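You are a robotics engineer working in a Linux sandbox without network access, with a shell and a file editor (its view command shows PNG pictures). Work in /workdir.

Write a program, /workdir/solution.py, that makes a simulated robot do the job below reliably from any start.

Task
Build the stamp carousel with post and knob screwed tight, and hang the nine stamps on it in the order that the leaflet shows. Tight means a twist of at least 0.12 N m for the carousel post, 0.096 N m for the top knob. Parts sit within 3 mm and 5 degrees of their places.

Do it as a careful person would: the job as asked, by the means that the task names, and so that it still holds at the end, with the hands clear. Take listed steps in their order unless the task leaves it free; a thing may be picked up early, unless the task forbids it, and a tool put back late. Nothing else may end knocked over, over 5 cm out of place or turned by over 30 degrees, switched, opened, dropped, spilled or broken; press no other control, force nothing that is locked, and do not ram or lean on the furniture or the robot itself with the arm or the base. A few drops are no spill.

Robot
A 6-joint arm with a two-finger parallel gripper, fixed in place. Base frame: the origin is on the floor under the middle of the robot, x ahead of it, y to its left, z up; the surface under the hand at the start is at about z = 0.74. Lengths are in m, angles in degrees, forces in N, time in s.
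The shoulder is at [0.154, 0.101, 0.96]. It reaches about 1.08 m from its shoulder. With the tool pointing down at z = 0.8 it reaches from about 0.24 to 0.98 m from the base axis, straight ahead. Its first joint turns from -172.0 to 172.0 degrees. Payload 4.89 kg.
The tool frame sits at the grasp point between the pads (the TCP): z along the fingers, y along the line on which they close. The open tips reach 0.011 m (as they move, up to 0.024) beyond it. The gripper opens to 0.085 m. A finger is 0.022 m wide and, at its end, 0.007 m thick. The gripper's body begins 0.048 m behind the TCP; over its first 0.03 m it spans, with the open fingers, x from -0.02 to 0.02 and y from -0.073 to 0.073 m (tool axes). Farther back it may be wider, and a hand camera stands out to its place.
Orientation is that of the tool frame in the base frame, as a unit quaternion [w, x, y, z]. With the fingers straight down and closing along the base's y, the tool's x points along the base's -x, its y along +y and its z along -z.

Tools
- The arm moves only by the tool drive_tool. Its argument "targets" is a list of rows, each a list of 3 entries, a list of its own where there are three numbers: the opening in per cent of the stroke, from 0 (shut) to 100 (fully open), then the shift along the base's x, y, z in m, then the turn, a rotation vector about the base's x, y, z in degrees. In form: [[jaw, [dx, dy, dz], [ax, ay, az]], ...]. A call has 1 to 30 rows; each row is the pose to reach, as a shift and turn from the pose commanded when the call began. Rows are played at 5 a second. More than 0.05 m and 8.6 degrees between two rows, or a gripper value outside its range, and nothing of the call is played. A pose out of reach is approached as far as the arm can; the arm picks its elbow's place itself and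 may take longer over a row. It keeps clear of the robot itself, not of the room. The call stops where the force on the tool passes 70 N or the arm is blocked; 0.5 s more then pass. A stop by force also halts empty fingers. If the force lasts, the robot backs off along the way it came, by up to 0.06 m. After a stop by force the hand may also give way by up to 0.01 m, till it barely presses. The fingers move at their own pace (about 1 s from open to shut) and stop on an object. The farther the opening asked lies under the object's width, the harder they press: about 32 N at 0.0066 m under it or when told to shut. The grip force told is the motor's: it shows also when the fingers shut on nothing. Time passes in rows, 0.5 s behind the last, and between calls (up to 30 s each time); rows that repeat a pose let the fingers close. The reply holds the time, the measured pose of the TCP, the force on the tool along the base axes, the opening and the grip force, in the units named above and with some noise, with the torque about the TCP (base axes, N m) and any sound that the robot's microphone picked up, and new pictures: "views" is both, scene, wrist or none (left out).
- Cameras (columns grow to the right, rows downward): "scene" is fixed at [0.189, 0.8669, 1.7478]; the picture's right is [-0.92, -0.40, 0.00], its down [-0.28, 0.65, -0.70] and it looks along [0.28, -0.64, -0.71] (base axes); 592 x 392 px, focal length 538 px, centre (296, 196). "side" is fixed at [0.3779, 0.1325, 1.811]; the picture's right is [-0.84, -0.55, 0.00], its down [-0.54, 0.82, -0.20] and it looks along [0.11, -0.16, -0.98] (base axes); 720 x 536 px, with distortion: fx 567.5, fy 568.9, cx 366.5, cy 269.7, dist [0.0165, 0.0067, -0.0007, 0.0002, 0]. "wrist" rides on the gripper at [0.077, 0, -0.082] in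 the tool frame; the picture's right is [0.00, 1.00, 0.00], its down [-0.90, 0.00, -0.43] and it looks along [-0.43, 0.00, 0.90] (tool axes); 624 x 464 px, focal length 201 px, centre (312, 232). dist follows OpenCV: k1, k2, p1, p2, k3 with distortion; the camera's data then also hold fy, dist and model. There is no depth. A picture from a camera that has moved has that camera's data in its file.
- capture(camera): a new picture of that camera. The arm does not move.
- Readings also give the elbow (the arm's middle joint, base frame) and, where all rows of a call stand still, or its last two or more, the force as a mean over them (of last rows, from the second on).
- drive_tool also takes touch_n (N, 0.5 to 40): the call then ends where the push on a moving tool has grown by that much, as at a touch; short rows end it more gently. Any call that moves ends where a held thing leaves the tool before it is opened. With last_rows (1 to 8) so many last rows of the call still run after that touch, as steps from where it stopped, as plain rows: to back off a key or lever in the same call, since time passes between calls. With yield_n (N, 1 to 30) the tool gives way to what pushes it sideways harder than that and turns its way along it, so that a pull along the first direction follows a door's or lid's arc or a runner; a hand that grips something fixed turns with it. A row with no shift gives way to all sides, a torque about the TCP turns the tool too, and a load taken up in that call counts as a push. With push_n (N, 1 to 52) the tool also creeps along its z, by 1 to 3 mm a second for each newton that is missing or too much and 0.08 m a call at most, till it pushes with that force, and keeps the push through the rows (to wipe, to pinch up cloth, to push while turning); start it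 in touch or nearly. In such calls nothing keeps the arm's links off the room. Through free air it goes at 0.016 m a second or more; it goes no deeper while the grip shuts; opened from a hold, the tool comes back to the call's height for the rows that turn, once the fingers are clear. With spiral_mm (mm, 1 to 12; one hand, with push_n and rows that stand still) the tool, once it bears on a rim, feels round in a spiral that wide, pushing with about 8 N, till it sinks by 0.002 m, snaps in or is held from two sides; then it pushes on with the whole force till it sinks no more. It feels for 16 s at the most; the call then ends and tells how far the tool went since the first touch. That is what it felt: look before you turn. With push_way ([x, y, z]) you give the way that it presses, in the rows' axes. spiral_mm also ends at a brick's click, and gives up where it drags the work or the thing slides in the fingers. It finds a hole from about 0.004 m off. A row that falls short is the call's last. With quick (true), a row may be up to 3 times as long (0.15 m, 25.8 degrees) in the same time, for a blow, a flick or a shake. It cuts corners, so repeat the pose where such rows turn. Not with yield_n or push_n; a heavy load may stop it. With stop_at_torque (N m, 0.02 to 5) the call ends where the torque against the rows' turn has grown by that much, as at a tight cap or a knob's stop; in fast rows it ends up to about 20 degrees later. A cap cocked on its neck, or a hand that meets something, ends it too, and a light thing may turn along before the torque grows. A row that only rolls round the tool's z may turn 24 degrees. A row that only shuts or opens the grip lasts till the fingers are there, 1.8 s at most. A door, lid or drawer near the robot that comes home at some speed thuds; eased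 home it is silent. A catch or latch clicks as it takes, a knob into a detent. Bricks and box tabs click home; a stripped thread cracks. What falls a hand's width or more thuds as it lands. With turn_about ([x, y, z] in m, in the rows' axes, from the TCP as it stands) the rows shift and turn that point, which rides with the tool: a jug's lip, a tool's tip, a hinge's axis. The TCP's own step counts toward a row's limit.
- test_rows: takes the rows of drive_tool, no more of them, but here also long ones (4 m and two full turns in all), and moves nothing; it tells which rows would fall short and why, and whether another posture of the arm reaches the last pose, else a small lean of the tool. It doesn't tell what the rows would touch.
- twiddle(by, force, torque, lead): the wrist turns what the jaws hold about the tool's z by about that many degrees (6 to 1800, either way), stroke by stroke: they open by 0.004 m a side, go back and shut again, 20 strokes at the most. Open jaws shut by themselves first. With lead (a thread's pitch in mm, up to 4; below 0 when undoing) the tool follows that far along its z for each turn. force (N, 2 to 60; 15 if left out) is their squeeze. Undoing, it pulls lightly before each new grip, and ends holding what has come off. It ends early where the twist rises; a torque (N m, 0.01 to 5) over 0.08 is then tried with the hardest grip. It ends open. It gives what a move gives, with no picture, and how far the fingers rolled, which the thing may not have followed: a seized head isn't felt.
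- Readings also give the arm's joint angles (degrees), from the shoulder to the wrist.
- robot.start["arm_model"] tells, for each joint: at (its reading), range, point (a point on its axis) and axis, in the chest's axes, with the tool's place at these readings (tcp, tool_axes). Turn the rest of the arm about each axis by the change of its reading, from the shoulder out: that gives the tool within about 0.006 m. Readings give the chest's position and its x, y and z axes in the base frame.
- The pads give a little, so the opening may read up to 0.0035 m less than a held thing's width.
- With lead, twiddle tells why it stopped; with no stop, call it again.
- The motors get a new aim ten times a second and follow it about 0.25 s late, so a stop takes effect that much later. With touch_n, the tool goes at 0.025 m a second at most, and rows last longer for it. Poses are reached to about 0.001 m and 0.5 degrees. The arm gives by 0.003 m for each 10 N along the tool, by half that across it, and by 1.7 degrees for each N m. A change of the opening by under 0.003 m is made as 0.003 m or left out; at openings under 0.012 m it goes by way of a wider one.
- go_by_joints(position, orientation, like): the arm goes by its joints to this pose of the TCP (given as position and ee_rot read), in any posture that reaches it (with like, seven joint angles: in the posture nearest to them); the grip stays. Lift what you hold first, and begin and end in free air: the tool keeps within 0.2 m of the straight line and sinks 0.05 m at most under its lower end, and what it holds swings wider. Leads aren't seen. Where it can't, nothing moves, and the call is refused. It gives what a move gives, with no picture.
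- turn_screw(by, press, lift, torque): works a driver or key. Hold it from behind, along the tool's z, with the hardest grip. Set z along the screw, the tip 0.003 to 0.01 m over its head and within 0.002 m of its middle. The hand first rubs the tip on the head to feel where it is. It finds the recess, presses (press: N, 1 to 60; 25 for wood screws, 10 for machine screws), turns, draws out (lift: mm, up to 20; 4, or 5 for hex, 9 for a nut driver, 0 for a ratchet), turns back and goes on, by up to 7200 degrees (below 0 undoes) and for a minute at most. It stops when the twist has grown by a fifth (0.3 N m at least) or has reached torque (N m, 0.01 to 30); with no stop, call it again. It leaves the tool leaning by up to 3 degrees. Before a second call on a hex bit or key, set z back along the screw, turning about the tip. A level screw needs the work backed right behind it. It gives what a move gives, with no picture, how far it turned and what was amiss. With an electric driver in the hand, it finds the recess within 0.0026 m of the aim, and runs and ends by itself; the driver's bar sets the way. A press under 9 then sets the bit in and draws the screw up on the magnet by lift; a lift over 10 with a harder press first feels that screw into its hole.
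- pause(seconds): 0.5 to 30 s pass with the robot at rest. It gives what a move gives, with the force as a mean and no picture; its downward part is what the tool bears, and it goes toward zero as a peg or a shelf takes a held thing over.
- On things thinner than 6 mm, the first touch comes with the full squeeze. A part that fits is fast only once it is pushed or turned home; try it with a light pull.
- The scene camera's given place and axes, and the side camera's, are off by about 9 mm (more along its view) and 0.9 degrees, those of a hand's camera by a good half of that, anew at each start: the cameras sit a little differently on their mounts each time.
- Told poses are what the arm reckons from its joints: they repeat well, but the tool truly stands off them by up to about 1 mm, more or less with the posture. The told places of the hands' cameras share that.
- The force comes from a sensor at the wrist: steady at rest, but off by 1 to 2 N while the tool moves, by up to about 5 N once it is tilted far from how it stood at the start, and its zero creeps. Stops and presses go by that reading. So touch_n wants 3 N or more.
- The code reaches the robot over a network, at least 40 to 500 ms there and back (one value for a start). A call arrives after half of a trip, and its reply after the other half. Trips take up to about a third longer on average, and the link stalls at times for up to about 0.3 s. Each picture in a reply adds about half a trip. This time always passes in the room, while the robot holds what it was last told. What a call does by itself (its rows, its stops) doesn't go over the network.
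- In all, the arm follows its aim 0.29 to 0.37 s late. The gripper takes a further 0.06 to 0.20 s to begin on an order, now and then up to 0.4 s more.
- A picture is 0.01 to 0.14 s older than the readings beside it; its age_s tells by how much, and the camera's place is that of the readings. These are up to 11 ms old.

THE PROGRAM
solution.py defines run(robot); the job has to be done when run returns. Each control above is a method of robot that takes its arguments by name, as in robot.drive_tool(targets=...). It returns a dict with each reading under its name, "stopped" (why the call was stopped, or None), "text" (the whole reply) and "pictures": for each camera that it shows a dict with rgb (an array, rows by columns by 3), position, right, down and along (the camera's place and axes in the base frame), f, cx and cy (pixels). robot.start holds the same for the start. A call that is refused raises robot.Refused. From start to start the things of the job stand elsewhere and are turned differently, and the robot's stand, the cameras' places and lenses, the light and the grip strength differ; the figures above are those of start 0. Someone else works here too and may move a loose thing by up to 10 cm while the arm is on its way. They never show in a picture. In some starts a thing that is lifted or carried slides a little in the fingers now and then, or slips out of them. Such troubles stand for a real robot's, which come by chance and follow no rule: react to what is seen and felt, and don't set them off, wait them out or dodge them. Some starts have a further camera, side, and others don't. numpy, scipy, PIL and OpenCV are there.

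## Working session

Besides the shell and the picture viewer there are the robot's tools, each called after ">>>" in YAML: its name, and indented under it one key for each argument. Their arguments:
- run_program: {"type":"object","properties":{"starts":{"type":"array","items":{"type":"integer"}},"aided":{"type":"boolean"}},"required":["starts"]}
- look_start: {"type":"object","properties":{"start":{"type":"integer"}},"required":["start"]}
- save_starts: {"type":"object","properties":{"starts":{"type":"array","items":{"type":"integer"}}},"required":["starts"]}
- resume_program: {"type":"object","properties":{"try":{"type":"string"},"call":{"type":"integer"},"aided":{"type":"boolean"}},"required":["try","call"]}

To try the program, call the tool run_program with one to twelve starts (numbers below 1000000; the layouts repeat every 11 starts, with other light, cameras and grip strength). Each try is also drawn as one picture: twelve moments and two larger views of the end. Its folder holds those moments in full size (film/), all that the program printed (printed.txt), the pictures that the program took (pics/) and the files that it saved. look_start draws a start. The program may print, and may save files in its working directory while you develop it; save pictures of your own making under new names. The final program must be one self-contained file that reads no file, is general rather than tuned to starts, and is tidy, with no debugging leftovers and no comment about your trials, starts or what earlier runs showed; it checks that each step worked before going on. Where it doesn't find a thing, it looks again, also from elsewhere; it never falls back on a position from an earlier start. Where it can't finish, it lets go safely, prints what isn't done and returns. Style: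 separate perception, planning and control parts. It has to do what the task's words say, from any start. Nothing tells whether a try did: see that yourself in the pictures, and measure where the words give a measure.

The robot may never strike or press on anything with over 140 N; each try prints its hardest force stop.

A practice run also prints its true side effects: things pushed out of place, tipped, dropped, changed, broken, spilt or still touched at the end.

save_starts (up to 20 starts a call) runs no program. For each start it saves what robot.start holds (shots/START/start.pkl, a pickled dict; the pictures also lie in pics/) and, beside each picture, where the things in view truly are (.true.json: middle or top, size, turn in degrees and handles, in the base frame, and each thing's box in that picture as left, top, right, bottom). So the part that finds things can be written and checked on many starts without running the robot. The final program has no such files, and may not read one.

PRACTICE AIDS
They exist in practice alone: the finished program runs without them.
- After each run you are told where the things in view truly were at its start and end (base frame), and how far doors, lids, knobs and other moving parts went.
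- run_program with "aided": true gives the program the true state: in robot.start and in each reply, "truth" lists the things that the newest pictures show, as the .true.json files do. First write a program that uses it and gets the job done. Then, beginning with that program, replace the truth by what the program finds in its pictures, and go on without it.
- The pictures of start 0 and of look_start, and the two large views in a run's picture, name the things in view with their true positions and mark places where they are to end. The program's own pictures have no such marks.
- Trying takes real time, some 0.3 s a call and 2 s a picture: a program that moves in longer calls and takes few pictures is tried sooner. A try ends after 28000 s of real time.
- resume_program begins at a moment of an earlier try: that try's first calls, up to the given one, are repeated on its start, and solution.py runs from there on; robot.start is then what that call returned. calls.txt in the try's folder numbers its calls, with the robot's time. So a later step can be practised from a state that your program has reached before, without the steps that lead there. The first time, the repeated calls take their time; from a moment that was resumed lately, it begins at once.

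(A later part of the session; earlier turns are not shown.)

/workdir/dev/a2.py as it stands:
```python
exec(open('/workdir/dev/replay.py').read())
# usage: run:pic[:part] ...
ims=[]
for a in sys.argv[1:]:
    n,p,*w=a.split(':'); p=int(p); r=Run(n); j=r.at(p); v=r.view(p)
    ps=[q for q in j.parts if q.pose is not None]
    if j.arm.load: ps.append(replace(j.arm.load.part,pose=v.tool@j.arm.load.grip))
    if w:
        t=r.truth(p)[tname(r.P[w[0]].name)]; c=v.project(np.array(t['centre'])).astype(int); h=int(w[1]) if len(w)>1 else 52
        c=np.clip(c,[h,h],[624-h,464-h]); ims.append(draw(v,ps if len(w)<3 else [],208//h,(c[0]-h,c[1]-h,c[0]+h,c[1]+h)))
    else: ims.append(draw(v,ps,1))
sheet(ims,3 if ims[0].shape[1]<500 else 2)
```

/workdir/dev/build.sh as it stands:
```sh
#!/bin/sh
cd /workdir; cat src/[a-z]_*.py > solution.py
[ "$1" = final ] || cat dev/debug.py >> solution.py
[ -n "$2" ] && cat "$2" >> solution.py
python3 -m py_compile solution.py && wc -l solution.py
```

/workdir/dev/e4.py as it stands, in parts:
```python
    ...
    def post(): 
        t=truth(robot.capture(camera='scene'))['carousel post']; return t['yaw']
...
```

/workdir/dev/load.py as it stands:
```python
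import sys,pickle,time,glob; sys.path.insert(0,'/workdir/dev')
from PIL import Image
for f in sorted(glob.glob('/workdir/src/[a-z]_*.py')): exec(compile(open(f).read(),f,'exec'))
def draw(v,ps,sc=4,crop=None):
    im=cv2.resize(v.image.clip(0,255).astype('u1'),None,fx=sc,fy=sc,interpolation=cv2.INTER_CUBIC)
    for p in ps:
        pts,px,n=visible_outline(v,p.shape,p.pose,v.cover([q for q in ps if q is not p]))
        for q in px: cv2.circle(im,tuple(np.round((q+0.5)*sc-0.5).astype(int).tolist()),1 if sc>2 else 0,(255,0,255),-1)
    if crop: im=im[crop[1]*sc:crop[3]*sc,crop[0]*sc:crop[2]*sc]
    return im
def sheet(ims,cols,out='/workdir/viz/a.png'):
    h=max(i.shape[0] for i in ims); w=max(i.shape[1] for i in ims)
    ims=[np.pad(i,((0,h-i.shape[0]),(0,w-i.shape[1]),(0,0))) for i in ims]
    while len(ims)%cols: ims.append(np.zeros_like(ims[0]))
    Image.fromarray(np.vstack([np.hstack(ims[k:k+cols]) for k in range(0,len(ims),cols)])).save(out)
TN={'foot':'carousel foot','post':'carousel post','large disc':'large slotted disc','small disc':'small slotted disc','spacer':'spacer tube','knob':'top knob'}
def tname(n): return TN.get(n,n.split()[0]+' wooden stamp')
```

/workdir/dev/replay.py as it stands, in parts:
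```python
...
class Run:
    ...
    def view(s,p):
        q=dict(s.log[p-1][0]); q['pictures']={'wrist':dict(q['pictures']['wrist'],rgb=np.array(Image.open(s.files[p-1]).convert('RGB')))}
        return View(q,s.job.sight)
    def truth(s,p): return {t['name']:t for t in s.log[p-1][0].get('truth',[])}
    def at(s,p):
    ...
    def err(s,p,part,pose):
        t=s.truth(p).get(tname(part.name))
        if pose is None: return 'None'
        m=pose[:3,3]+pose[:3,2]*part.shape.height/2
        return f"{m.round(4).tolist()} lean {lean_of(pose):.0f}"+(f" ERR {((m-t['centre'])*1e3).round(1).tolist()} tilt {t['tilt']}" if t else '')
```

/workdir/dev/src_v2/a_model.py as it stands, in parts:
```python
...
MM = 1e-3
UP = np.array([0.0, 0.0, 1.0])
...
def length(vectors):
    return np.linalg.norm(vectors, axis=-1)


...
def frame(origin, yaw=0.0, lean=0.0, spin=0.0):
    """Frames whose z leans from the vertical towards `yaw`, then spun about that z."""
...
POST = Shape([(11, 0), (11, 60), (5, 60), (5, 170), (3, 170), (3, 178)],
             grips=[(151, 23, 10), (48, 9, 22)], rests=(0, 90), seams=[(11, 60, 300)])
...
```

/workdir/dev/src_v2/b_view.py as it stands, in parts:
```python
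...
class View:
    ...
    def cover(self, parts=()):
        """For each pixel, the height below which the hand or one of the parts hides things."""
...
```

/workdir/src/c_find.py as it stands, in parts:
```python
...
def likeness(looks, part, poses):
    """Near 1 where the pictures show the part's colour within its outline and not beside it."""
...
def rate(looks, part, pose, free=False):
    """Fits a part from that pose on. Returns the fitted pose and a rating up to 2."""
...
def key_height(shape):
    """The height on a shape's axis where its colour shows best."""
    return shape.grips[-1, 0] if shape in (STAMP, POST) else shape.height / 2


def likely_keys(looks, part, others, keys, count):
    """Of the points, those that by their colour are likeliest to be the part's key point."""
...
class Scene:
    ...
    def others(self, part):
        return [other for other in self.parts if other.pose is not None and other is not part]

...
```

>>> run_program:
  starts: [44,45,46,47,48,52]
  aided: true

```text
start 44: the program ran to its end; ended at 1243 s after 358 calls; force stops 0; side effects: none; picture: runs/020_start44/film.png
truly, at the start (base frame, m): spacer tube middle [0.712, 0.092, 0.781], turned -90.0 degrees; large slotted disc middle [0.633, 0.202, 0.756], turned -90.0 degrees; red wooden stamp middle [0.557, -0.108, 0.78], turned 58.0 degrees; orange wooden stamp middle [0.497, 0.116, 0.78], turned 59.0 degrees; yellow wooden stamp middle [0.703, -0.398, 0.753], turned 177.0 degrees; green wooden stamp middle [0.494, 0.282, 0.78], turned -44.0 degrees; blue wooden stamp middle [0.44, 0.064, 0.78], turned -36.0 degrees; small slotted disc middle [0.637, -0.223, 0.756], turned -90.0 degrees; pink wooden stamp middle [0.517, 0.221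, 0.78], turned 25.0 degrees; purple wooden stamp middle [0.467, -0.27, 0.78], turned -5.0 degrees; teal wooden stamp middle [0.499, -0.078, 0.78], turned -98.0 degrees; white wooden stamp middle [0.435, 0.35, 0.78], turned -32.0 degrees; carousel post middle [0.692, -0.113, 0.835], turned -90.0 degrees; top knob middle [0.653, -0.371, 0.753], turned -159.0 degrees; carousel foot middle [0.597, 0.002, 0.761], turned -90.0 degrees; green work board middle [0.587, 0.002, 0.748], turned -90.0 degrees
truly, at the end (base frame, m): spacer tube middle [0.712, 0.092, 0.781], turned -90.0 degrees; large slotted disc middle [0.557, 0.034, 0.819], turned -103.0 degrees; red wooden stamp middle [0.527, -0.158, 0.78], turned 43.0 degrees; orange wooden stamp middle [0.497, 0.116, 0.78], turned 59.0 degrees; yellow wooden stamp middle [0.703, -0.398, 0.753], turned 177.0 degrees; green wooden stamp middle [0.494, 0.282, 0.78], turned -44.0 degrees; blue wooden stamp middle [0.44, 0.064, 0.78], turned -36.0 degrees; small slotted disc middle [0.637, -0.223, 0.756], turned -90.0 degrees; pink wooden stamp middle [0.517, 0.221, 0.78], turned 25.0 degrees; purple wooden stamp middle [0.467, -0.27, 0.78], turned -5.0 degrees; teal wooden stamp middle [0.468, -0.098, 0.78], turned -75.0 degrees; white wooden stamp middle [0.435, 0.35, 0.78], turned -32.0 degrees; carousel post middle [0.597, 0.002, 0.857], turned -77.0 degrees; top knob middle [0.653, -0.371, 0.753], turned -159.0 degrees; carousel foot middle [0.597, 0.002, 0.761], turned -91.0 degrees; green work board middle [0.587, 0.002, 0.748], turned -90.0 degrees
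large disc: it slipped out of the fingers.
large disc: it slipped out of the fingers.
large disc: it was not found.
large disc: it was not found.
large disc: it was not found.
large disc: it was not found.
Not done: large disc, blue stamp, green stamp, yellow stamp, orange stamp, red stamp, spacer, small disc, knob, white stamp, teal stamp, purple stamp, pink stamp.

start 45: the program ran to its end; ended at 1186 s after 308 calls; force stops 0; side effects: none; picture: runs/020_start45/film.png
truly, at the start (base frame, m): spacer tube middle [0.812, -0.008, 0.781], turned -90.0 degrees; large slotted disc middle [0.733, 0.102, 0.756], turned -90.0 degrees; red wooden stamp middle [0.807, -0.436, 0.78], turned 59.0 degrees; orange wooden stamp middle [0.616, 0.001, 0.78], turned -39.0 degrees; yellow wooden stamp middle [0.618, -0.217, 0.78], turned -64.0 degrees; green wooden stamp middle [0.577, 0.197, 0.78], turned -90.0 degrees; blue wooden stamp middle [0.543, -0.211, 0.78], turned -96.0 degrees; small slotted disc middle [0.737, -0.323, 0.756], turned -90.0 degrees; pink wooden stamp middle [0.597, 0.139, 0.78], turned 31.0 degrees; purple wooden stamp middle [0.831, -0.316, 0.78], turned 2.0 degrees; teal wooden stamp middle [0.602, -0.1, 0.78], turned 74.0 degrees; white wooden stamp middle [0.536, 0.145, 0.78], turned 61.0 degrees; carousel post middle [0.792, -0.213, 0.835], turned -90.0 degrees; top knob middle [0.747, -0.431, 0.759], turned 116.0 degrees; carousel foot middle [0.697, -0.098, 0.761], turned -90.0 degrees; green work board middle [0.687, -0.098, 0.748], turned -90.0 degrees
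truly, at the end (base frame, m): spacer tube middle [0.812, -0.008, 0.781], turned -90.0 degrees; large slotted disc middle [0.733, 0.102, 0.756], turned -90.0 degrees; red wooden stamp middle [0.807, -0.436, 0.78], turned 59.0 degrees; orange wooden stamp middle [0.598, 0.067, 0.759], turned 163.0 degrees; yellow wooden stamp middle [0.618, -0.217, 0.78], turned -64.0 degrees; green wooden stamp middle [0.577, 0.197, 0.78], turned -90.0 degrees; blue wooden stamp middle [0.543, -0.211, 0.78], turned -96.0 degrees; small slotted disc middle [0.737, -0.323, 0.756], turned -90.0 degrees; pink wooden stamp middle [0.597, 0.139, 0.78], turned 31.0 degrees; purple wooden stamp middle [0.831, -0.316, 0.78], turned 2.0 degrees; teal wooden stamp middle [0.602, -0.1, 0.78], turned 74.0 degrees; white wooden stamp middle [0.536, 0.145, 0.78], turned 61.0 degrees; carousel post middle [0.606, -0.028, 0.763], turned -133.0 degrees; top knob middle [0.747, -0.431, 0.759], turned 116.0 degrees; carousel foot middle [0.697, -0.098, 0.761], turned -90.0 degrees; green work board middle [0.687, -0.098, 0.748], turned -90.0 degrees
post: it slipped out of the fingers.
post: it was not found.
post: it was not found.
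post: it was not found.
post: it was not found.
post: it was not found.
Not done: post, large disc, blue stamp, green stamp, yellow stamp, orange stamp, red stamp, spacer, small disc, knob, white stamp, teal stamp, purple stamp, pink stamp.

start 46: the program ran to its end; ended at 1944 s after 669 calls; force stops 0; side effects: none; picture: runs/020_start46/film.png
truly, at the start (base frame, m): spacer tube middle [0.58, -0.012, 0.781], turned -80.0 degrees; large slotted disc middle [0.683, 0.102, 0.756], turned -90.0 degrees; red wooden stamp middle [0.485, -0.336, 0.78], turned 100.0 degrees; orange wooden stamp middle [0.511, 0.013, 0.78], turned -4.0 degrees; yellow wooden stamp middle [0.595, -0.269, 0.78], turned -22.0 degrees; green wooden stamp middle [0.527, 0.197, 0.78], turned -90.0 degrees; blue wooden stamp middle [0.791, -0.271, 0.78], turned 59.0 degrees; small slotted disc middle [0.687, -0.323, 0.756], turned -90.0 degrees; pink wooden stamp middle [0.517, 0.073, 0.78], turned -160.0 degrees; purple wooden stamp middle [0.56, -0.339, 0.78], turned 15.0 degrees; teal wooden stamp middle [0.519, -0.215, 0.78], turned 156.0 degrees; white wooden stamp middle [0.604, 0.243, 0.78], turned -177.0 degrees; carousel post middle [0.742, -0.213, 0.835], turned -90.0 degrees; top knob middle [0.773, -0.098, 0.759], turned 154.0 degrees
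truly, at the end (base frame, m): spacer tube middle [0.647, -0.099, 0.883], turned 19.0 degrees; large slotted disc middle [0.648, -0.099, 0.838], turned -162.0 degrees; red wooden stamp middle [0.577, -0.099, 0.819], turned 75.0 degrees; orange wooden stamp middle [0.626, -0.165, 0.819], turned 56.0 degrees; yellow wooden stamp middle [0.704, -0.139, 0.819], turned -38.0 degrees; green wooden stamp middle [0.704, -0.057, 0.819], turned -157.0 degrees; blue wooden stamp middle [0.625, -0.032, 0.819], turned -30.0 degrees; small slotted disc middle [0.647, -0.099, 0.928], turned -89.0 degrees; pink wooden stamp middle [0.601, -0.099, 0.909], turned 150.0 degrees; purple wooden stamp middle [0.648, -0.145, 0.909], turned -75.0 degrees; teal wooden stamp middle [0.693, -0.098, 0.909], turned 67.0 degrees; white wooden stamp middle [0.646, -0.051, 0.909], turned 138.0 degrees; carousel post middle [0.647, -0.098, 0.857], turned -91.0 degrees; top knob middle [0.647, -0.098, 0.952], turned 110.0 degrees; carousel foot middle [0.647, -0.098, 0.761], turned -90.0 degrees; green work board middle [0.637, -0.098, 0.748], turned -90.0 degrees
large disc: it slipped out of the fingers.
blue stamp: it slipped out of the fingers.
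yellow stamp: it slipped out of the fingers.
orange stamp: it slipped out of the fingers.
red stamp: it slipped out of the fingers.
spacer: it slipped out of the fingers.
spacer: the fingers met something on the way.
spacer: the fingers met something on the way.
spacer: the fingers met something on the way.
spacer: the fingers met something on the way.
small disc: it slipped out of the fingers.
pink stamp: it slipped out of the fingers.
The carousel is built and all nine stamps hang on it.

start 47: the program ran to its end; ended at 4836 s after 1616 calls; force stops 7, the hardest at 109 N; side effects: none; picture: runs/020_start47/film.png
truly, at the start (base frame, m): spacer tube middle [0.641, 0.104, 0.781], turned -158.0 degrees; large slotted disc middle [0.793, 0.216, 0.756], turned -138.0 degrees; red wooden stamp middle [0.885, -0.119, 0.78], turned 111.0 degrees; orange wooden stamp middle [0.647, 0.054, 0.78], turned 149.0 degrees; yellow wooden stamp middle [0.65, -0.115, 0.78], turned 109.0 degrees; green wooden stamp middle [0.602, 0.247, 0.78], turned 176.0 degrees; blue wooden stamp middle [0.595, -0.17, 0.78], turned 168.0 degrees; small slotted disc middle [0.704, -0.216, 0.756], turned -12.0 degrees; pink wooden stamp middle [0.593, 0.145, 0.78], turned -137.0 degrees; purple wooden stamp middle [0.732, -0.336, 0.78], turned 155.0 degrees; teal wooden stamp middle [0.6, -0.291, 0.78], turned -134.0 degrees; white wooden stamp middle [0.6, 0.295, 0.78], turned 92.0 degrees; carousel post middle [0.842, -0.163, 0.835], turned -90.0 degrees; top knob middle [0.881, -0.32, 0.759], turned 14.0 degrees
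truly, at the end (base frame, m): spacer tube middle [0.744, -0.044, 0.883], turned 13.0 degrees; large slotted disc middle [0.743, -0.045, 0.838], turned 119.0 degrees; red wooden stamp middle [0.674, -0.036, 0.819], turned -87.0 degrees; orange wooden stamp middle [0.714, -0.108, 0.819], turned 69.0 degrees; yellow wooden stamp middle [0.795, -0.092, 0.819], turned -52.0 degrees; green wooden stamp middle [0.813, -0.133, 0.759], turned 3.0 degrees; blue wooden stamp middle [0.744, 0.156, 0.759], turned 63.0 degrees; small slotted disc middle [0.744, -0.044, 0.928], turned 89.0 degrees; pink wooden stamp middle [0.698, -0.044, 0.909], turned -134.0 degrees; purple wooden stamp middle [0.743, -0.091, 0.909], turned -116.0 degrees; teal wooden stamp middle [0.79, -0.045, 0.909], turned 137.0 degrees; white wooden stamp middle [0.744, 0.002, 0.909], turned 138.0 degrees; carousel post middle [0.744, -0.044, 0.857], turned 29.0 degrees; top knob middle [0.744, -0.044, 0.952], turned -30.0 degrees; carousel foot middle [0.744, -0.044, 0.761], turned 40.0 degrees; green work board middle [0.737, -0.048, 0.748], turned -90.0 degrees
of the fingers.
orange stamp: it could not be made out for sure.
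orange stamp: it could not be made out for sure.
orange stamp: the hand did not get to its goal: stopped in row 12: the force on the tool passed its limit at 103 N (the readings are from after the stop); the commanded pose is now the measured one.
While setting down: the hand did not get to its goal: stopped in row 10: the force on the tool passed its limit at 96 N (the readings are from after the stop); the commanded pose is now the measured one.
While setting down: the hand did not get to its goal: stopped in row 9: the force on the tool passed its limit at 109 N (the readings are from after the stop); the commanded pose is now the measured one.
blue stamp: it could not be made out for sure.
blue stamp: the fingers met something on the way.
blue stamp: it could not be made out for sure.
blue stamp: it has shifted too far in the fingers.
blue stamp: it is not seen in its place.
yellow stamp: it does not lie in the fingers as it should.
green stamp: the hand did not get to its goal: .
While setting down: the hand did not get to its goal: stopped in row 12: the force on the tool passed its limit at 82 N (the readings are from after the stop); the commanded pose is now the measured one.
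While setting down: the hand did not get to its goal: .
While setting down: the hand did not get to its goal: stopped in row 11: the force on the tool passed its limit at 78 N (the readings are from after the stop); the commanded pose is now the measured one.
green stamp: it slipped out of the fingers.
green stamp: the robot refused: row 1 steps farther than a row can; nothing moved.
While setting down: the hand did not get to its goal: stopped in row 9: the force on the tool passed its limit at 80 N (the readings are from after the stop); the commanded pose is now the measured one.
While setting down: the hand did not get to its goal: stopped in row 10: the force on the tool passed its limit at 92 N (the readings are from after the stop); the commanded pose is now the measured one.
green stamp: it was not found.
yellow stamp: the fingers met something on the way.
red stamp: it slipped out of the fingers.
spacer: it slipped out of the fingers.
small disc: it slipped out of the fingers.
orange stamp: the hand did not get to its goal: .
While setting down: it slipped out of the fingers.
knob: it slipped out of the fingers.
pink stamp: it slipped out of the fingers.
Not done: blue stamp, green stamp, orange stamp.

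start 48: the program ran to its end; ended at 1000 s after 290 calls; force stops 0; side effects: none; picture: runs/020_start48/film.png
truly, at the start (base frame, m): spacer tube middle [0.523, 0.273, 0.781], turned -42.0 degrees; large slotted disc middle [0.683, 0.252, 0.756], turned -90.0 degrees; red wooden stamp middle [0.486, -0.06, 0.78], turned -114.0 degrees; orange wooden stamp middle [0.537, 0.217, 0.78], turned -90.0 degrees; yellow wooden stamp middle [0.57, -0.045, 0.78], turned -117.0 degrees; green wooden stamp middle [0.527, 0.347, 0.78], turned -90.0 degrees; blue wooden stamp middle [0.759, 0.088, 0.78], turned -79.0 degrees; small slotted disc middle [0.648, -0.271, 0.756], turned -60.0 degrees; pink wooden stamp middle [0.515, 0.128, 0.78], turned 33.0 degrees; purple wooden stamp middle [0.523, -0.291, 0.78], turned -137.0 degrees; teal wooden stamp middle [0.493, 0.037, 0.78], turned -169.0 degrees; white wooden stamp middle [0.622, 0.393, 0.78], turned 165.0 degrees; carousel post middle [0.742, -0.063, 0.835], turned -90.0 degrees; top knob middle [0.781, -0.32, 0.753], turned 66.0 degrees; carousel foot middle [0.647, 0.052, 0.761], turned -90.0 degrees; green work board middle [0.637, 0.052, 0.748], turned -90.0 degrees
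truly, at the end (base frame, m): spacer tube middle [0.523, 0.273, 0.781], turned -42.0 degrees; large slotted disc middle [0.683, 0.252, 0.756], turned -90.0 degrees; red wooden stamp middle [0.486, -0.06, 0.78], turned -114.0 degrees; orange wooden stamp middle [0.537, 0.217, 0.78], turned -90.0 degrees; yellow wooden stamp middle [0.57, -0.045, 0.78], turned -117.0 degrees; green wooden stamp middle [0.527, 0.347, 0.78], turned -90.0 degrees; blue wooden stamp middle [0.759, 0.088, 0.78], turned -79.0 degrees; small slotted disc middle [0.648, -0.271, 0.756], turned -60.0 degrees; pink wooden stamp middle [0.515, 0.128, 0.78], turned 33.0 degrees; purple wooden stamp middle [0.523, -0.291, 0.78], turned -137.0 degrees; teal wooden stamp middle [0.493, 0.037, 0.78], turned -169.0 degrees; white wooden stamp middle [0.622, 0.393, 0.78], turned 165.0 degrees; carousel post middle [0.734, -0.059, 0.761], turned -148.0 degrees; top knob middle [0.781, -0.32, 0.753], turned 66.0 degrees; carousel foot middle [0.647, 0.052, 0.761], turned -90.0 degrees; green work board middle [0.637, 0.052, 0.748], turned -90.0 degrees
post: it slipped out of the fingers.
post: it slipped out of the fingers.
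post: it was not found.
post: it was not found.
post: it was not found.
post: it was not found.
Not done: post, large disc, blue stamp, green stamp, yellow stamp, orange stamp, red stamp, spacer, small disc, knob, white stamp, teal stamp, purple stamp, pink stamp.

start 52: the program ran to its end; ended at 391 s after 127 calls; force stops 0; side effects: none; picture: runs/020_start52/film.png
truly, at the start (base frame, m): spacer tube middle [0.862, 0.042, 0.781], turned -90.0 degrees; large slotted disc middle [0.783, 0.152, 0.756], turned -90.0 degrees; red wooden stamp middle [0.591, -0.169, 0.78], turned 169.0 degrees; orange wooden stamp middle [0.608, 0.051, 0.78], turned -60.0 degrees; yellow wooden stamp middle [0.679, -0.184, 0.78], turned 149.0 degrees; green wooden stamp middle [0.657, 0.079, 0.78], turned 104.0 degrees; blue wooden stamp middle [0.597, -0.002, 0.78], turned -146.0 degrees; small slotted disc middle [0.787, -0.273, 0.756], turned -90.0 degrees; pink wooden stamp middle [0.663, 0.132, 0.78], turned 73.0 degrees; purple wooden stamp middle [0.844, -0.451, 0.753], turned 6.0 degrees; teal wooden stamp middle [0.885, -0.179, 0.78], turned -30.0 degrees; white wooden stamp middle [0.81, 0.354, 0.753], turned -179.0 degrees; carousel post middle [0.842, -0.163, 0.835], turned -90.0 degrees; top knob middle [0.639, -0.378, 0.759], turned 106.0 degrees
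truly, at the end (base frame, m): spacer tube middle [0.862, 0.042, 0.781], turned -90.0 degrees; large slotted disc middle [0.783, 0.152, 0.756], turned -90.0 degrees; red wooden stamp middle [0.591, -0.169, 0.78], turned 169.0 degrees; orange wooden stamp middle [0.608, 0.051, 0.78], turned -60.0 degrees; yellow wooden stamp middle [0.679, -0.184, 0.78], turned 149.0 degrees; green wooden stamp middle [0.657, 0.079, 0.78], turned 104.0 degrees; blue wooden stamp middle [0.597, -0.002, 0.78], turned -146.0 degrees; small slotted disc middle [0.787, -0.273, 0.756], turned -90.0 degrees; pink wooden stamp middle [0.663, 0.132, 0.78], turned 73.0 degrees; purple wooden stamp middle [0.844, -0.451, 0.753], turned 6.0 degrees; teal wooden stamp middle [0.885, -0.179, 0.78], turned -30.0 degrees; white wooden stamp middle [0.81, 0.354, 0.753], turned -179.0 degrees; carousel post middle [0.838, -0.174, 0.755], turned -151.0 degrees; top knob middle [0.639, -0.378, 0.759], turned 106.0 degrees; carousel foot middle [0.747, -0.048, 0.761], turned -90.0 degrees; green work board middle [0.737, -0.048, 0.748], turned -90.0 degrees
post: it slipped out of the fingers.
post: there is no room to take it.
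post: there is no room to take it.
post: there is no room to take it.
post: there is no room to take it.
post: there is no room to take it.
Not done: post, large disc, blue stamp, green stamp, yellow stamp, orange stamp, red stamp, spacer, small disc, knob, white stamp, teal stamp, purple stamp, pink stamp.
```

```bash
cd /workdir; for s in 45 48 52; do echo == $s; grep -vE "twist|stamp|disc|knob|spacer" runs/020_start$s/log.txt | sed -n '3,28p' | cut -c1-190; done
```

```text
== 45
  48.4 c19 p9  find post 9 1.56 [0.7917, -0.213, 0.8344] lean 0.0 ERR [-0.3, -0.0, -0.6] tilt 0 yaw -90.0
  48.4 c19 p9 == post
  73.8 c21 p10  follow post 1 True 1.34 [0.7917, -0.2128, 0.8344] lean 0.0 ERR [-0.3, 0.2, -0.6] tilt 0 yaw -90.0
  81.3 c23 p10  took post [0.792, -0.213, 0.897, -150.0, 0.0]  off [0.0, 0.2, 0.2] 0.01 [-0.4, 0.1, 0.5]
  87.2 c25 p10 INJECTED DROP post [0.696, -0.098, 0.983, -135.333, -0.193]
  87.2 c25 p10 RECOVER <run_path>.Trouble: it slipped out of the fingers ['mount_post', 'screw_on', 'slip_on', 'travel', 'move', '_play']
 111.5 c34 p14  carousel 4 True [0.6963, -0.0979, 0.7604] lean 0.0 ERR [-0.7, 0.1, -0.6] tilt 0 yaw -90.0
 111.5 c34 p14 LOOK_ROUND ['post']
 125.8 c39 p16  find post 6 0.90 None true [0.606, -0.028, 0.763] 99
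 150.8 c44 p18  find post 8 0.85 None true [0.606, -0.028, 0.763] 99
 150.8 c44 p18 slow find 8.1
 181.1 c52 p21  find post 11 0.71 None true [0.606, -0.028, 0.763] 99
 181.1 c52 p21 slow find 10.8
 181.1 c52 p21 == post
 181.1 c52 p21 LOOK_ROUND ['post']
 206.2 c57 p23  find post 2 0.83 None true [0.606, -0.028, 0.763] 99
 224.7 c62 p25  find post 4 0.91 None true [0.606, -0.028, 0.763] 99
 251.8 c70 p28  find post 7 0.86 None true [0.606, -0.028, 0.763] 99
 251.8 c70 p28 slow find 8.2
 251.8 c70 p28 RECOVER <run_path>.Trouble: it was not found ['mount_post', 'screw_on', 'fetch', 'approach']
 282.9 c78 p32  carousel 4 True [0.6964, -0.0981, 0.7604] lean 0.0 ERR [-0.6, -0.1, -0.6] tilt 0 yaw -90.0
 282.9 c78 p32 LOOK_ROUND ['post']
 296.9 c83 p34  find post 6 0.92 None true [0.606, -0.028, 0.763] 99
 296.9 c83 p34 slow find 10.2
 322.7 c88 p36  find post 8 0.78 None true [0.606, -0.028, 0.763] 99
 322.7 c88 p36 slow find 12.4
== 48
  41.6 c19 p9  find post 9 1.76 [0.7424, -0.0642, 0.8347] lean 0.0 ERR [0.4, -1.2, -0.3] tilt 0 yaw -90.0
  41.6 c19 p9 == post
  63.1 c21 p10  follow post 1 True 1.51 [0.7421, -0.0638, 0.8347] lean 0.0 ERR [0.1, -0.8, -0.3] tilt 0 yaw -90.0
  74.3 c26 p10  took post [0.742, -0.064, 0.898, -150.0, 0.0]  off [0.1, -0.3, 0.1] 0.0099 [0.1, 0.1, 1.1]
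  76.5 c27 p10    drive_tool post [0.7385, -0.0606, 0.9824] [-0.1, -0.5, 0.0] 0.0 stopped in row 6: the held thing left the tool; the commande  [] 
  76.5 c27 p10 RECOVER <run_path>.Trouble: it slipped out of the fingers ['mount_post', 'screw_on', 'slip_on', 'travel', 'move', '_play', '_play', '_call', '_call']
  98.1 c36 p14  carousel 4 True [0.6473, 0.051, 0.7607] lean 0.0 ERR [0.3, -1.0, -0.3] tilt 0 yaw -90.0
  98.1 c36 p14 LOOK_ROUND ['post']
 110.5 c41 p16  find post 6 1.76 [0.742, -0.0638, 0.8347] lean 0.0 ERR [0.0, -0.8, -0.3] tilt 0 yaw -94.0
 110.5 c41 p16 == post
 117.9 c43 p17  follow post 1 True 1.57 [0.7423, -0.0639, 0.8347] lean 0.0 ERR [0.3, -0.9, -0.3] tilt 0 yaw -94.0
 128.9 c48 p17  took post [0.742, -0.064, 0.898, 0.0, 0.0]  off [-0.2, 0.0, 0.2] 0.0099 [-0.2, 0.4, 0.9]
 134.1 c50 p17 INJECTED DROP post [0.666, 0.028, 0.983, 0.0, 0.0]
 134.1 c50 p17 RECOVER <run_path>.Trouble: it slipped out of the fingers ['mount_post', 'screw_on', 'slip_on', 'travel', 'move', '_play']
 159.3 c60 p21  carousel 4 True [0.6474, 0.0509, 0.7607] lean 0.0 ERR [0.4, -1.1, -0.3] tilt 0 yaw -90.0
 159.3 c60 p21 LOOK_ROUND ['post']
 171.8 c65 p23  find post 6 1.00 None true [0.734, -0.059, 0.761] 97
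 171.8 c65 p23 slow find 8.1
 194.2 c70 p25  find post 8 0.94 None true [0.734, -0.059, 0.761] 97
 194.2 c70 p25 slow find 8.7
 222.3 c78 p28  find post 11 1.01 None true [0.734, -0.059, 0.761] 97
 222.3 c78 p28 slow find 11.7
 222.3 c78 p28 == post
 222.3 c78 p28 LOOK_ROUND ['post']
 246.7 c83 p30  find post 2 0.87 None true [0.734, -0.059, 0.761] 97
 263.6 c88 p32  find post 4 0.89 None true [0.734, -0.059, 0.761] 97
== 52
  44.2 c19 p9  find post 9 1.56 [0.8412, -0.1627, 0.835] lean 0.0 ERR [-0.8, 0.3, -0.0] tilt 0 yaw -90.0
  44.2 c19 p9 == post
  66.5 c21 p10  follow post 1 True 1.04 [0.8412, -0.1625, 0.835] lean 0.0 ERR [-0.8, 0.5, -0.0] tilt 0 yaw -90.0
  76.5 c25 p10  took post [0.841, -0.162, 0.898, -150.0, 0.0]  off [0.7, -0.1, -0.8] 0.0099 [0.4, -0.8, 1.0]
  82.0 c27 p10 INJECTED DROP post [0.746, -0.047, 0.983, -134.972, 0.256]
  82.0 c27 p10 RECOVER <run_path>.Trouble: it slipped out of the fingers ['mount_post', 'screw_on', 'slip_on', 'travel', 'move', '_play']
 103.9 c36 p14  carousel 4 True [0.746, -0.0477, 0.761] lean 0.0 ERR [-1.0, 0.3, -0.0] tilt 0 yaw -90.0
 103.9 c36 p14 LOOK_ROUND ['post']
 116.7 c41 p16  find post 6 1.24 [0.9422, -0.0148, 0.7463] lean 92.3 ERR [104.2, 159.2, -8.7] tilt 93 yaw -151.0
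 116.7 c41 p16 slow find 8.4
 116.7 c41 p16 == post
 116.7 c41 p16 RECOVER <run_path>.Trouble: there is no room to take it ['mount_post', 'screw_on', 'fetch', 'approach', 'choose', 'restaging']
 150.1 c50 p20  carousel 4 True [0.746, -0.0478, 0.761] lean 0.0 ERR [-1.0, 0.2, -0.0] tilt 0 yaw -90.0
 155.7 c52 p21  follow post 5 True 1.12 [0.9427, -0.0158, 0.7454] lean 92.5 ERR [104.7, 158.2, -9.6] tilt 93 yaw -151.0
 155.7 c52 p21 LOOK_ROUND []
 171.7 c56 p23 == post
 171.7 c56 p23 RECOVER <run_path>.Trouble: there is no room to take it ['mount_post', 'screw_on', 'fetch', 'approach', 'choose', 'restaging']
 196.4 c65 p27  carousel 4 True [0.7461, -0.0477, 0.761] lean 0.0 ERR [-0.9, 0.3, -0.0] tilt 0 yaw -90.0
 202.0 c67 p28  follow post 5 True 1.11 [0.9429, -0.0167, 0.7452] lean 92.2 ERR [104.9, 157.3, -9.8] tilt 93 yaw -151.0
 202.0 c67 p28 LOOK_ROUND []
 217.8 c71 p30 == post
 217.8 c71 p30 RECOVER <run_path>.Trouble: there is no room to take it ['mount_post', 'screw_on', 'fetch', 'approach', 'choose', 'restaging']
 242.6 c80 p34  carousel 4 True [0.7461, -0.0479, 0.761] lean 0.0 ERR [-0.9, 0.1, -0.0] tilt 0 yaw -90.0
 248.1 c82 p35  follow post 5 True 1.09 [0.9429, -0.0171, 0.7451] lean 92.3 ERR [104.9, 156.9, -9.9] tilt 93 yaw -151.0
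 248.1 c82 p35 LOOK_ROUND []
 264.1 c86 p37 == post
```

```bash
cd /workdir; python3 dev/a2.py 020_start45:11:post:104:x 020_start45:13:post:104:x 020_start45:15:post:104:x 020_start48:18:post:104:x 020_start48:20:post:104:x 020_start48:22:post:104:x 020_start52:11:post:104:x 020_start52:13:post:104:x 020_start52:15:post:104:x
```

```text
(no output)
```

View /workdir/viz/a.png

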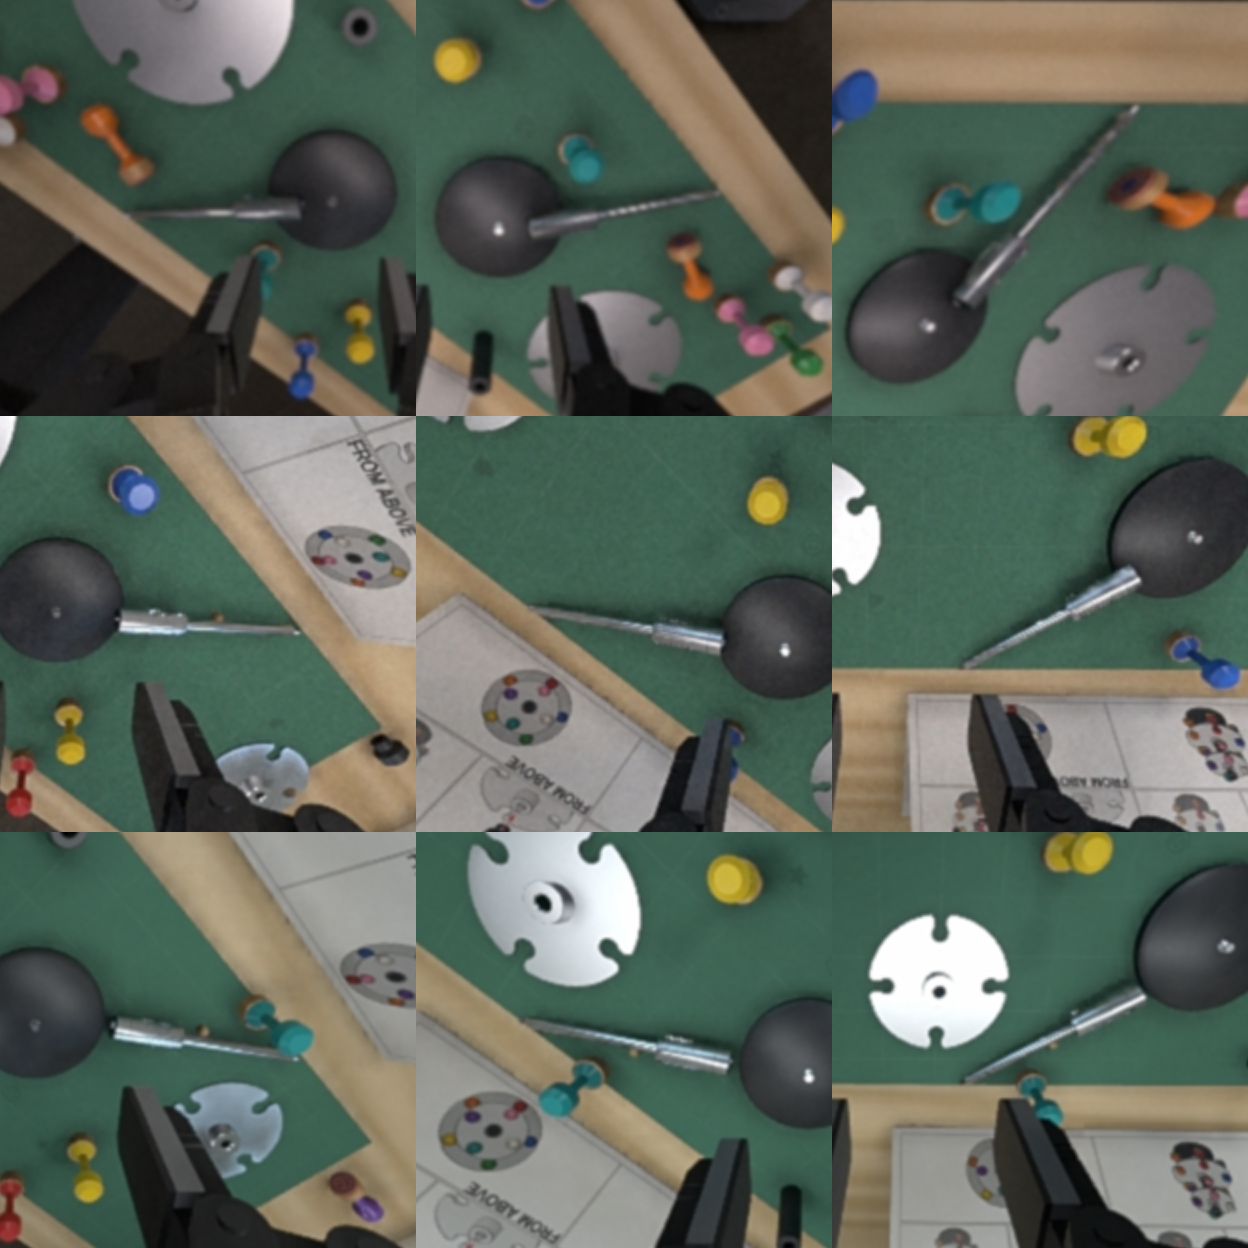

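```bash
cd /workdir; sh dev/build.sh; cat > dev/p1.py <<'E'
exec(open('/workdir/dev/replay.py').read())
import time
def true_pose(r,p,looks,part):
    t=r.truth(p)[tname(part.name)]; c=np.array(t['centre'])
    ps=frame(c,np.arange(0,360,1.0),t['tilt'])@frame(-part.shape.height/2*UP)
    return ps[np.argmax(likeness(looks,part,ps))]
CASES=[('020_start45',range(11,17)),('020_start48',range(18,24)),('020_start52',range(11,17)),('013_start27',range(11,13)),('013_start27',range(11,19))]
if __name__=='__main__':
  for n,pp in CASES:
    r=Run(n); j=r.at(pp[-1]); post=j.post; post.pose=None; views=[r.view(p) for p in pp]; others=j.scene.others(post)
    looks=[(v,v.cover(others)) for v in views]; T=true_pose(r,pp[-1],looks,post)
    fit,rt=rate(looks,post,T,True)
    print(n,'lik %.2f'%likeness(looks,post,T[None])[0],'free rate %.2f'%rt,'lik %.2f'%likeness(looks,post,fit[None])[0],r.err(pp[-1],post,fit))
    key=fit[:3,3]+key_height(POST)*fit[:3,2]
    places=r.bench.places(5*MM); keys=likely_keys(looks,post,others,(places[:,None]+np.outer(np.arange(8,81,5)*MM,UP)).reshape(-1,3),100000)
    d=length(keys-key); print('   rank of key',np.flatnonzero(d<5*MM)[:3],len(keys))
E
python3 dev/p1.py
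```

```text
2107 solution.py
020_start45 lik 0.84 free rate 0.76 lik 0.75 [0.6051, -0.0272, 0.7624] lean 101 ERR [-0.9, 0.8, -0.6] tilt 99
   rank of key [10485 11974 13209] 100000
020_start48 lik 0.90 free rate 1.20 lik 0.88 [0.7346, -0.0598, 0.7598] lean 98 ERR [0.6, -0.8, -1.2] tilt 97
   rank of key [13028 13923 15604] 100000
020_start52 lik 0.85 free rate 1.09 lik 0.84 [0.8385, -0.1724, 0.7557] lean 92 ERR [0.5, 1.6, 0.7] tilt 93
   rank of key [12655 15116] 100000
013_start27 lik 0.90 free rate 1.24 lik 0.90 [0.6693, -0.1014, 0.7679] lean 82 ERR [0.3, -0.4, 0.9] tilt 83
   rank of key [23017 23486 23923] 91670
013_start27 lik 0.95 free rate 1.27 lik 0.95 [0.6683, -0.1016, 0.764] lean 83 ERR [-0.7, -0.6, -3.0] tilt 83
   rank of key [15382 16254 17379] 100000
```

```bash
cd /workdir; grep -vE "twist" runs/020_start44/log.txt | sed -n '36,62p' | cut -c1-190; echo; grep -n "spacer" runs/020_start46/log.txt | cut -c1-190 | head -50
```

```text
 456.3 c93 p18  grip red stamp 0.94 d [0.1, 0.4, -0.0] th -0.0 w 0.0245 [0.5257, -0.158, 0.8055] lean 0.2 ERR [-0.3, -0.0, -1.5] tilt 1 yaw 44.0
 461.3 c95 p18    drive_tool red stamp [0.5272, -0.1573, 0.8179] [0.2, -0.4, 0.4] 0.0245 stopped in row 8: the force on the tool changed by as much a  [] 
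 466.7 c98 p19  follow red stamp 1 True 1.90 [0.5269, -0.1579, 0.7797] lean 0.0 ERR [-0.1, 0.1, -0.3] tilt 0 yaw 43.0
 470.8 c100 p20  follow teal stamp 1 True 1.78 [0.4987, -0.0781, 0.7797] lean 0.0 ERR [-0.3, -0.1, -0.3] tilt 0 yaw -98.0
 482.6 c105 p20  took teal stamp [0.499, -0.078, 0.818, 120.0, 0.0]  off [-0.2, -0.5, 0.4] 0.0248 [-0.1, -0.2, 0.6]
 482.6 c105 p20  set_down teal stamp 0
 486.5 c107 p20 INJECTED DROP teal stamp [0.498, -0.079, 0.903, 119.999, 0.141]
 486.5 c107 p20 RECOVER <run_path>.Trouble: it slipped out of the fingers ['mount_large_disc', 'clear_away', 'restage', 'set_down', 'travel', 'move', '_play']
 511.2 c116 p24  carousel 4 True [0.5966, 0.0022, 0.7602] lean 0.0 ERR [-0.4, 0.2, -0.8] tilt 0 yaw -91.0
 517.3 c118 p25  follow large disc 5 True 1.88 [0.6319, 0.2022, 0.7552] lean 0.0 spin 0.0 ERR [-1.1, 0.2, -0.8] tilt 0 yaw -90.0
 517.3 c118 p25 LOOK_ROUND ['teal stamp']
 529.4 c122 p27  find teal stamp 7 1.80 [0.4982, -0.0786, 0.7797] lean 0.0 ERR [0.2, -0.6, -0.3] tilt 0 yaw -75.0
 529.4 c122 p27 == large disc
 535.8 c124 p28  follow teal stamp 1 True 1.50 [0.4982, -0.0784, 0.7797] lean 0.0 ERR [0.2, -0.4, -0.3] tilt 0 yaw -75.0
 547.7 c129 p28  took teal stamp [0.498, -0.078, 0.818, 0.0, -0.0]  off [-0.7, 0.3, 0.3] 0.0248 [0.1, -0.5, 0.4]
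 547.7 c129 p28  set_down teal stamp 0
 552.6 c131 p29  grip teal stamp 0.89 d [0.3, 0.2, 0.1] th -0.2 w 0.0248 [0.4669, -0.0974, 0.8043] lean 0.3 ERR [-0.1, -0.4, -0.7] tilt 0 yaw -75.0
 557.5 c133 p29    drive_tool teal stamp [0.4672, -0.0984, 0.8187] [0.3, -0.3, 0.7] 0.0248 stopped in row 9: the force on the tool changed by as much a  [] 
 562.9 c136 p30  follow teal stamp 1 True 1.42 [0.4676, -0.0979, 0.7797] lean 0.0 ERR [-0.4, 0.1, -0.3] tilt 0 yaw -75.0
 568.9 c138 p31  follow large disc 1 True 1.95 [0.6314, 0.202, 0.7552] lean 0.0 spin 0.0 ERR [-1.6, -0.0, -0.8] tilt 0 yaw -90.0
 579.6 c142 p31  took large disc [0.638, 0.202, 0.775, 0.0, -32.0]  off [0.0, 0.0, 0.3] 0.0288 [0.7, -0.6, -0.1]
 584.2 c143 p31    drive_tool None [0.6031, 0.0015, 1.0009] [0.1, 0.8, -0.5] 0.0352   ['heard: thud'] 
 586.4 c144 p31 INJECTED DROP large disc [0.603, 0.002, 1.001, -0.142, -32.048]
 586.4 c144 p31 RECOVER <run_path>.Trouble: it slipped out of the fingers ['mount_large_disc', 'slip_on', 'travel', 'move', '_play']
 614.4 c154 p35  carousel 4 True [0.5965, 0.0023, 0.7602] lean 0.0 ERR [-0.5, 0.3, -0.8] tilt 0 yaw -91.0
 614.4 c154 p35 LOOK_ROUND ['large disc']
 628.7 c159 p37  find large disc 6 0.42 None true [0.557, 0.034, 0.819] 52

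14:  45.9 c19 p9  find spacer 9 1.65 [0.5802, -0.0128, 0.7803] lean 0.0 ERR [0.2, -0.8, -0.7] tilt 0 yaw -80.0
44: 308.1 c82 p17  find spacer 1 1.09 [0.6954, -0.0745, 0.7803] lean 0.0 ERR [115.4, -62.5, -0.7] tilt 0 yaw -80.0
51: 341.0 c95 p20  follow spacer 1 False 1.80 [0.5805, -0.0123, 0.7803] lean 0.0 ERR [0.5, -0.3, -0.7] tilt 0 yaw -80.0
52: 349.1 c98 p21  follow spacer 2 True 1.64 [0.5806, -0.0127, 0.7803] lean 0.0 ERR [0.6, -0.7, -0.7] tilt 0 yaw -80.0
53: 353.4 c100 p22  follow spacer 3 True 1.65 [0.5809, -0.0136, 0.7803] lean 0.0 ERR [0.9, -1.6, -0.7] tilt 0 yaw -80.0
54: 365.1 c105 p22  took spacer [0.581, -0.014, 0.811, -60.0, -0.0]  off [-0.5, 0.1, 0.1] 0.0237 [0.2, -0.1, 0.0]
55: 365.1 c105 p22  set_down spacer 0
56: 370.5 c107 p23  grip spacer 0.90 d [3.2, 0.2, 3.6] th -5.1 w 0.0237 [0.5474, 0.1321, 0.8016] lean 5.0 ERR [0.4, 0.1, -4.4] tilt 1 yaw -80.0
57: 375.1 c109 p23    drive_tool spacer [0.5497, 0.1266, 0.812] [0.4, -0.5, 0.3] 0.0237 stopped in row 9: the force on the tool changed by as much a  [] 
58: 380.1 c112 p24  follow spacer 1 True 1.48 [0.5464, 0.1319, 0.7803] lean 0.0 ERR [0.4, -1.1, -0.7] tilt 0 yaw -80.0
163: 943.8 c338 p82 == spacer
164: 948.3 c340 p83  follow spacer 1 True 1.60 [0.5477, 0.132, 0.7803] lean 0.0 ERR [1.7, -1.0, -0.7] tilt 0 yaw -80.0
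165: 956.5 c343 p83  took spacer [0.548, 0.132, 0.811, 0.0, 0.0]  off [0.0, -0.4, -0.8] 0.023 [0.4, -0.5, 0.6]
167: 963.0 c345 p83 INJECTED DROP spacer [0.487, -0.051, 0.987, -0.229, 0.001]
168: 963.0 c345 p83 RECOVER <run_path>.Trouble: it slipped out of the fingers ['mount_spacer', 'slip_on', 'travel', 'move', '_play']
176: 989.9 c355 p87 LOOK_ROUND ['spacer']
177:1004.4 c360 p89  find spacer 6 1.76 [0.4581, -0.0988, 0.7494] lean 94.0 ERR [0.1, -0.8, -1.6] tilt 90 yaw -3.0
178:1004.4 c360 p89 == spacer
179:1011.2 c362 p90  follow spacer 1 True 1.59 [0.4582, -0.1004, 0.7491] lean 87.9 ERR [0.2, -2.4, -1.9] tilt 90 yaw -3.0
181:1025.2 c368 p90 RECOVER <run_path>.Trouble: the fingers met something on the way ['mount_spacer', 'fetch', 'take']
189:1054.3 c378 p95  follow spacer 5 True 1.80 [0.4583, -0.0992, 0.7489] lean 88.7 ERR [0.3, -1.2, -2.1] tilt 90 yaw -3.0
191:1065.1 c382 p97 == spacer
192:1071.0 c384 p98  follow spacer 1 True 1.62 [0.4582, -0.1005, 0.7476] lean 87.5 ERR [0.2, -2.5, -3.4] tilt 90 yaw -3.0
194:1085.0 c390 p98 RECOVER <run_path>.Trouble: the fingers met something on the way ['mount_spacer', 'fetch', 'take']
202:1114.2 c400 p103  follow spacer 5 True 1.73 [0.4583, -0.0991, 0.7486] lean 88.4 ERR [0.3, -1.1, -2.4] tilt 90 yaw -3.0
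204:1124.9 c404 p105 == spacer
205:1130.8 c406 p106  follow spacer 1 True 1.69 [0.458, -0.1007, 0.7475] lean 87.7 ERR [0.0, -2.7, -3.5] tilt 90 yaw -3.0
207:1144.9 c412 p106 RECOVER <run_path>.Trouble: the fingers met something on the way ['mount_spacer', 'fetch', 'take']
215:1174.0 c422 p111  follow spacer 5 True 1.75 [0.4581, -0.0993, 0.7486] lean 88.4 ERR [0.1, -1.3, -2.4] tilt 90 yaw -3.0
217:1184.7 c426 p113 == spacer
218:1190.7 c428 p114  follow spacer 1 True 1.69 [0.458, -0.1008, 0.7475] lean 87.4 ERR [-0.0, -2.8, -3.5] tilt 90 yaw -3.0
220:1204.7 c434 p114 RECOVER <run_path>.Trouble: the fingers met something on the way ['mount_spacer', 'fetch', 'take']
228:1233.5 c444 p119  follow spacer 5 True 1.75 [0.4581, -0.0995, 0.7486] lean 88.2 ERR [0.1, -1.5, -2.4] tilt 90 yaw -3.0
230:1244.3 c448 p121 == spacer
231:1250.2 c450 p122  follow spacer 1 True 1.63 [0.4582, -0.1007, 0.7473] lean 87.4 ERR [0.2, -2.7, -3.7] tilt 90 yaw -3.0
232:1254.7 c452 p123  follow spacer 2 False 1.81 [0.4209, 0.0116, 0.8072] lean 8.4 ERR [-37.1, 109.6, 56.2] tilt 90 yaw -3.0
233:1263.2 c455 p124  follow spacer 2 False 1.69 [0.4587, -0.0989, 0.7495] lean 89.4 ERR [0.7, -0.9, -1.5] tilt 90 yaw -3.0
234:1269.5 c457 p125  follow spacer 3 True 1.70 [0.4586, -0.0986, 0.749] lean 87.9 ERR [0.6, -0.6, -2.0] tilt 90 yaw -3.0
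236:1285.2 c464 p125  took spacer [0.457, -0.127, 0.763, -93.51, -35.932]  off [0.0, -2.0, 3.9] 0.0237 [-0.3, -1.0, 0.3]
237:1285.2 c464 p125  set_down spacer 0
238:1293.5 c467 p126  grip spacer 0.95 d [0.8, 0.2, 1.2] th 0.2 w 0.0237 [0.5024, -0.0353, 0.8037] lean 0.3 ERR [-0.6, -2.3, -1.3] tilt 2 yaw -102.0
239:1297.9 c469 p126    drive_tool spacer [0.5113, -0.0195, 0.8132] [-0.3, 0.4, 0.3] 0.0237 stopped in row 9: the force on the tool changed by as much a  [] 
240:1302.9 c472 p127  follow spacer 1 True 1.79 [0.5024, -0.0348, 0.7803] lean 0.0 ERR [-1.6, -3.8, -0.7] tilt 0 yaw -102.0
241:1307.7 c474 p128  follow spacer 1 True 1.63 [0.5043, -0.0322, 0.7803] lean 0.0 ERR [0.3, -1.2, -0.7] tilt 0 yaw -102.0
242:1318.5 c479 p128  took spacer [0.504, -0.032, 0.811, -120.0, 0.0]  off [0.2, 0.2, 0.7] 0.0237 [-0.3, -0.6, 0.3]
243:1328.0 c482 p129  grip spacer 0.70 d [0.4, -0.9, 1.1] th -0.7 w 0.0237 [0.6482, -0.1003, 0.9968] lean 0.7 ERR [1.2, -0.3, -2.2] tilt 1 yaw 18.0
244:1332.0 c484 p129    drive_tool spacer [0.6488, -0.0985, 1.0025] [0.5, 0.7, -1.0] 0.0237 stopped in row 7: the force on the tool changed by as much a  [] 
245:1333.1 c485 p130  grip spacer 0.98 d [-1.0, -0.2, 0.8] th 0.1 w 0.0237 [0.6493, -0.0996, 0.9689] lean 0.1 ERR [2.3, -1.6, -3.1] tilt 1 yaw 18.0
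246:1346.3 c486 p130    drive_tool spacer [0.6493, -0.0985, 0.9234] [-0.2, 0.6, -0.9] 0.0237   [] chest axes: [[1.0, 0.0, 0.0], [0.0, 1.0, 0.0], [0.0, 0.0, 1.0]]
247:1348.0 c487 p130    drive_tool spacer [0.6491, -0.0985, 0.9142] [-0.2, -0.2, 1.1] 0.0237 stopped in row 5: the force on the tool changed by as much a  [] 
```

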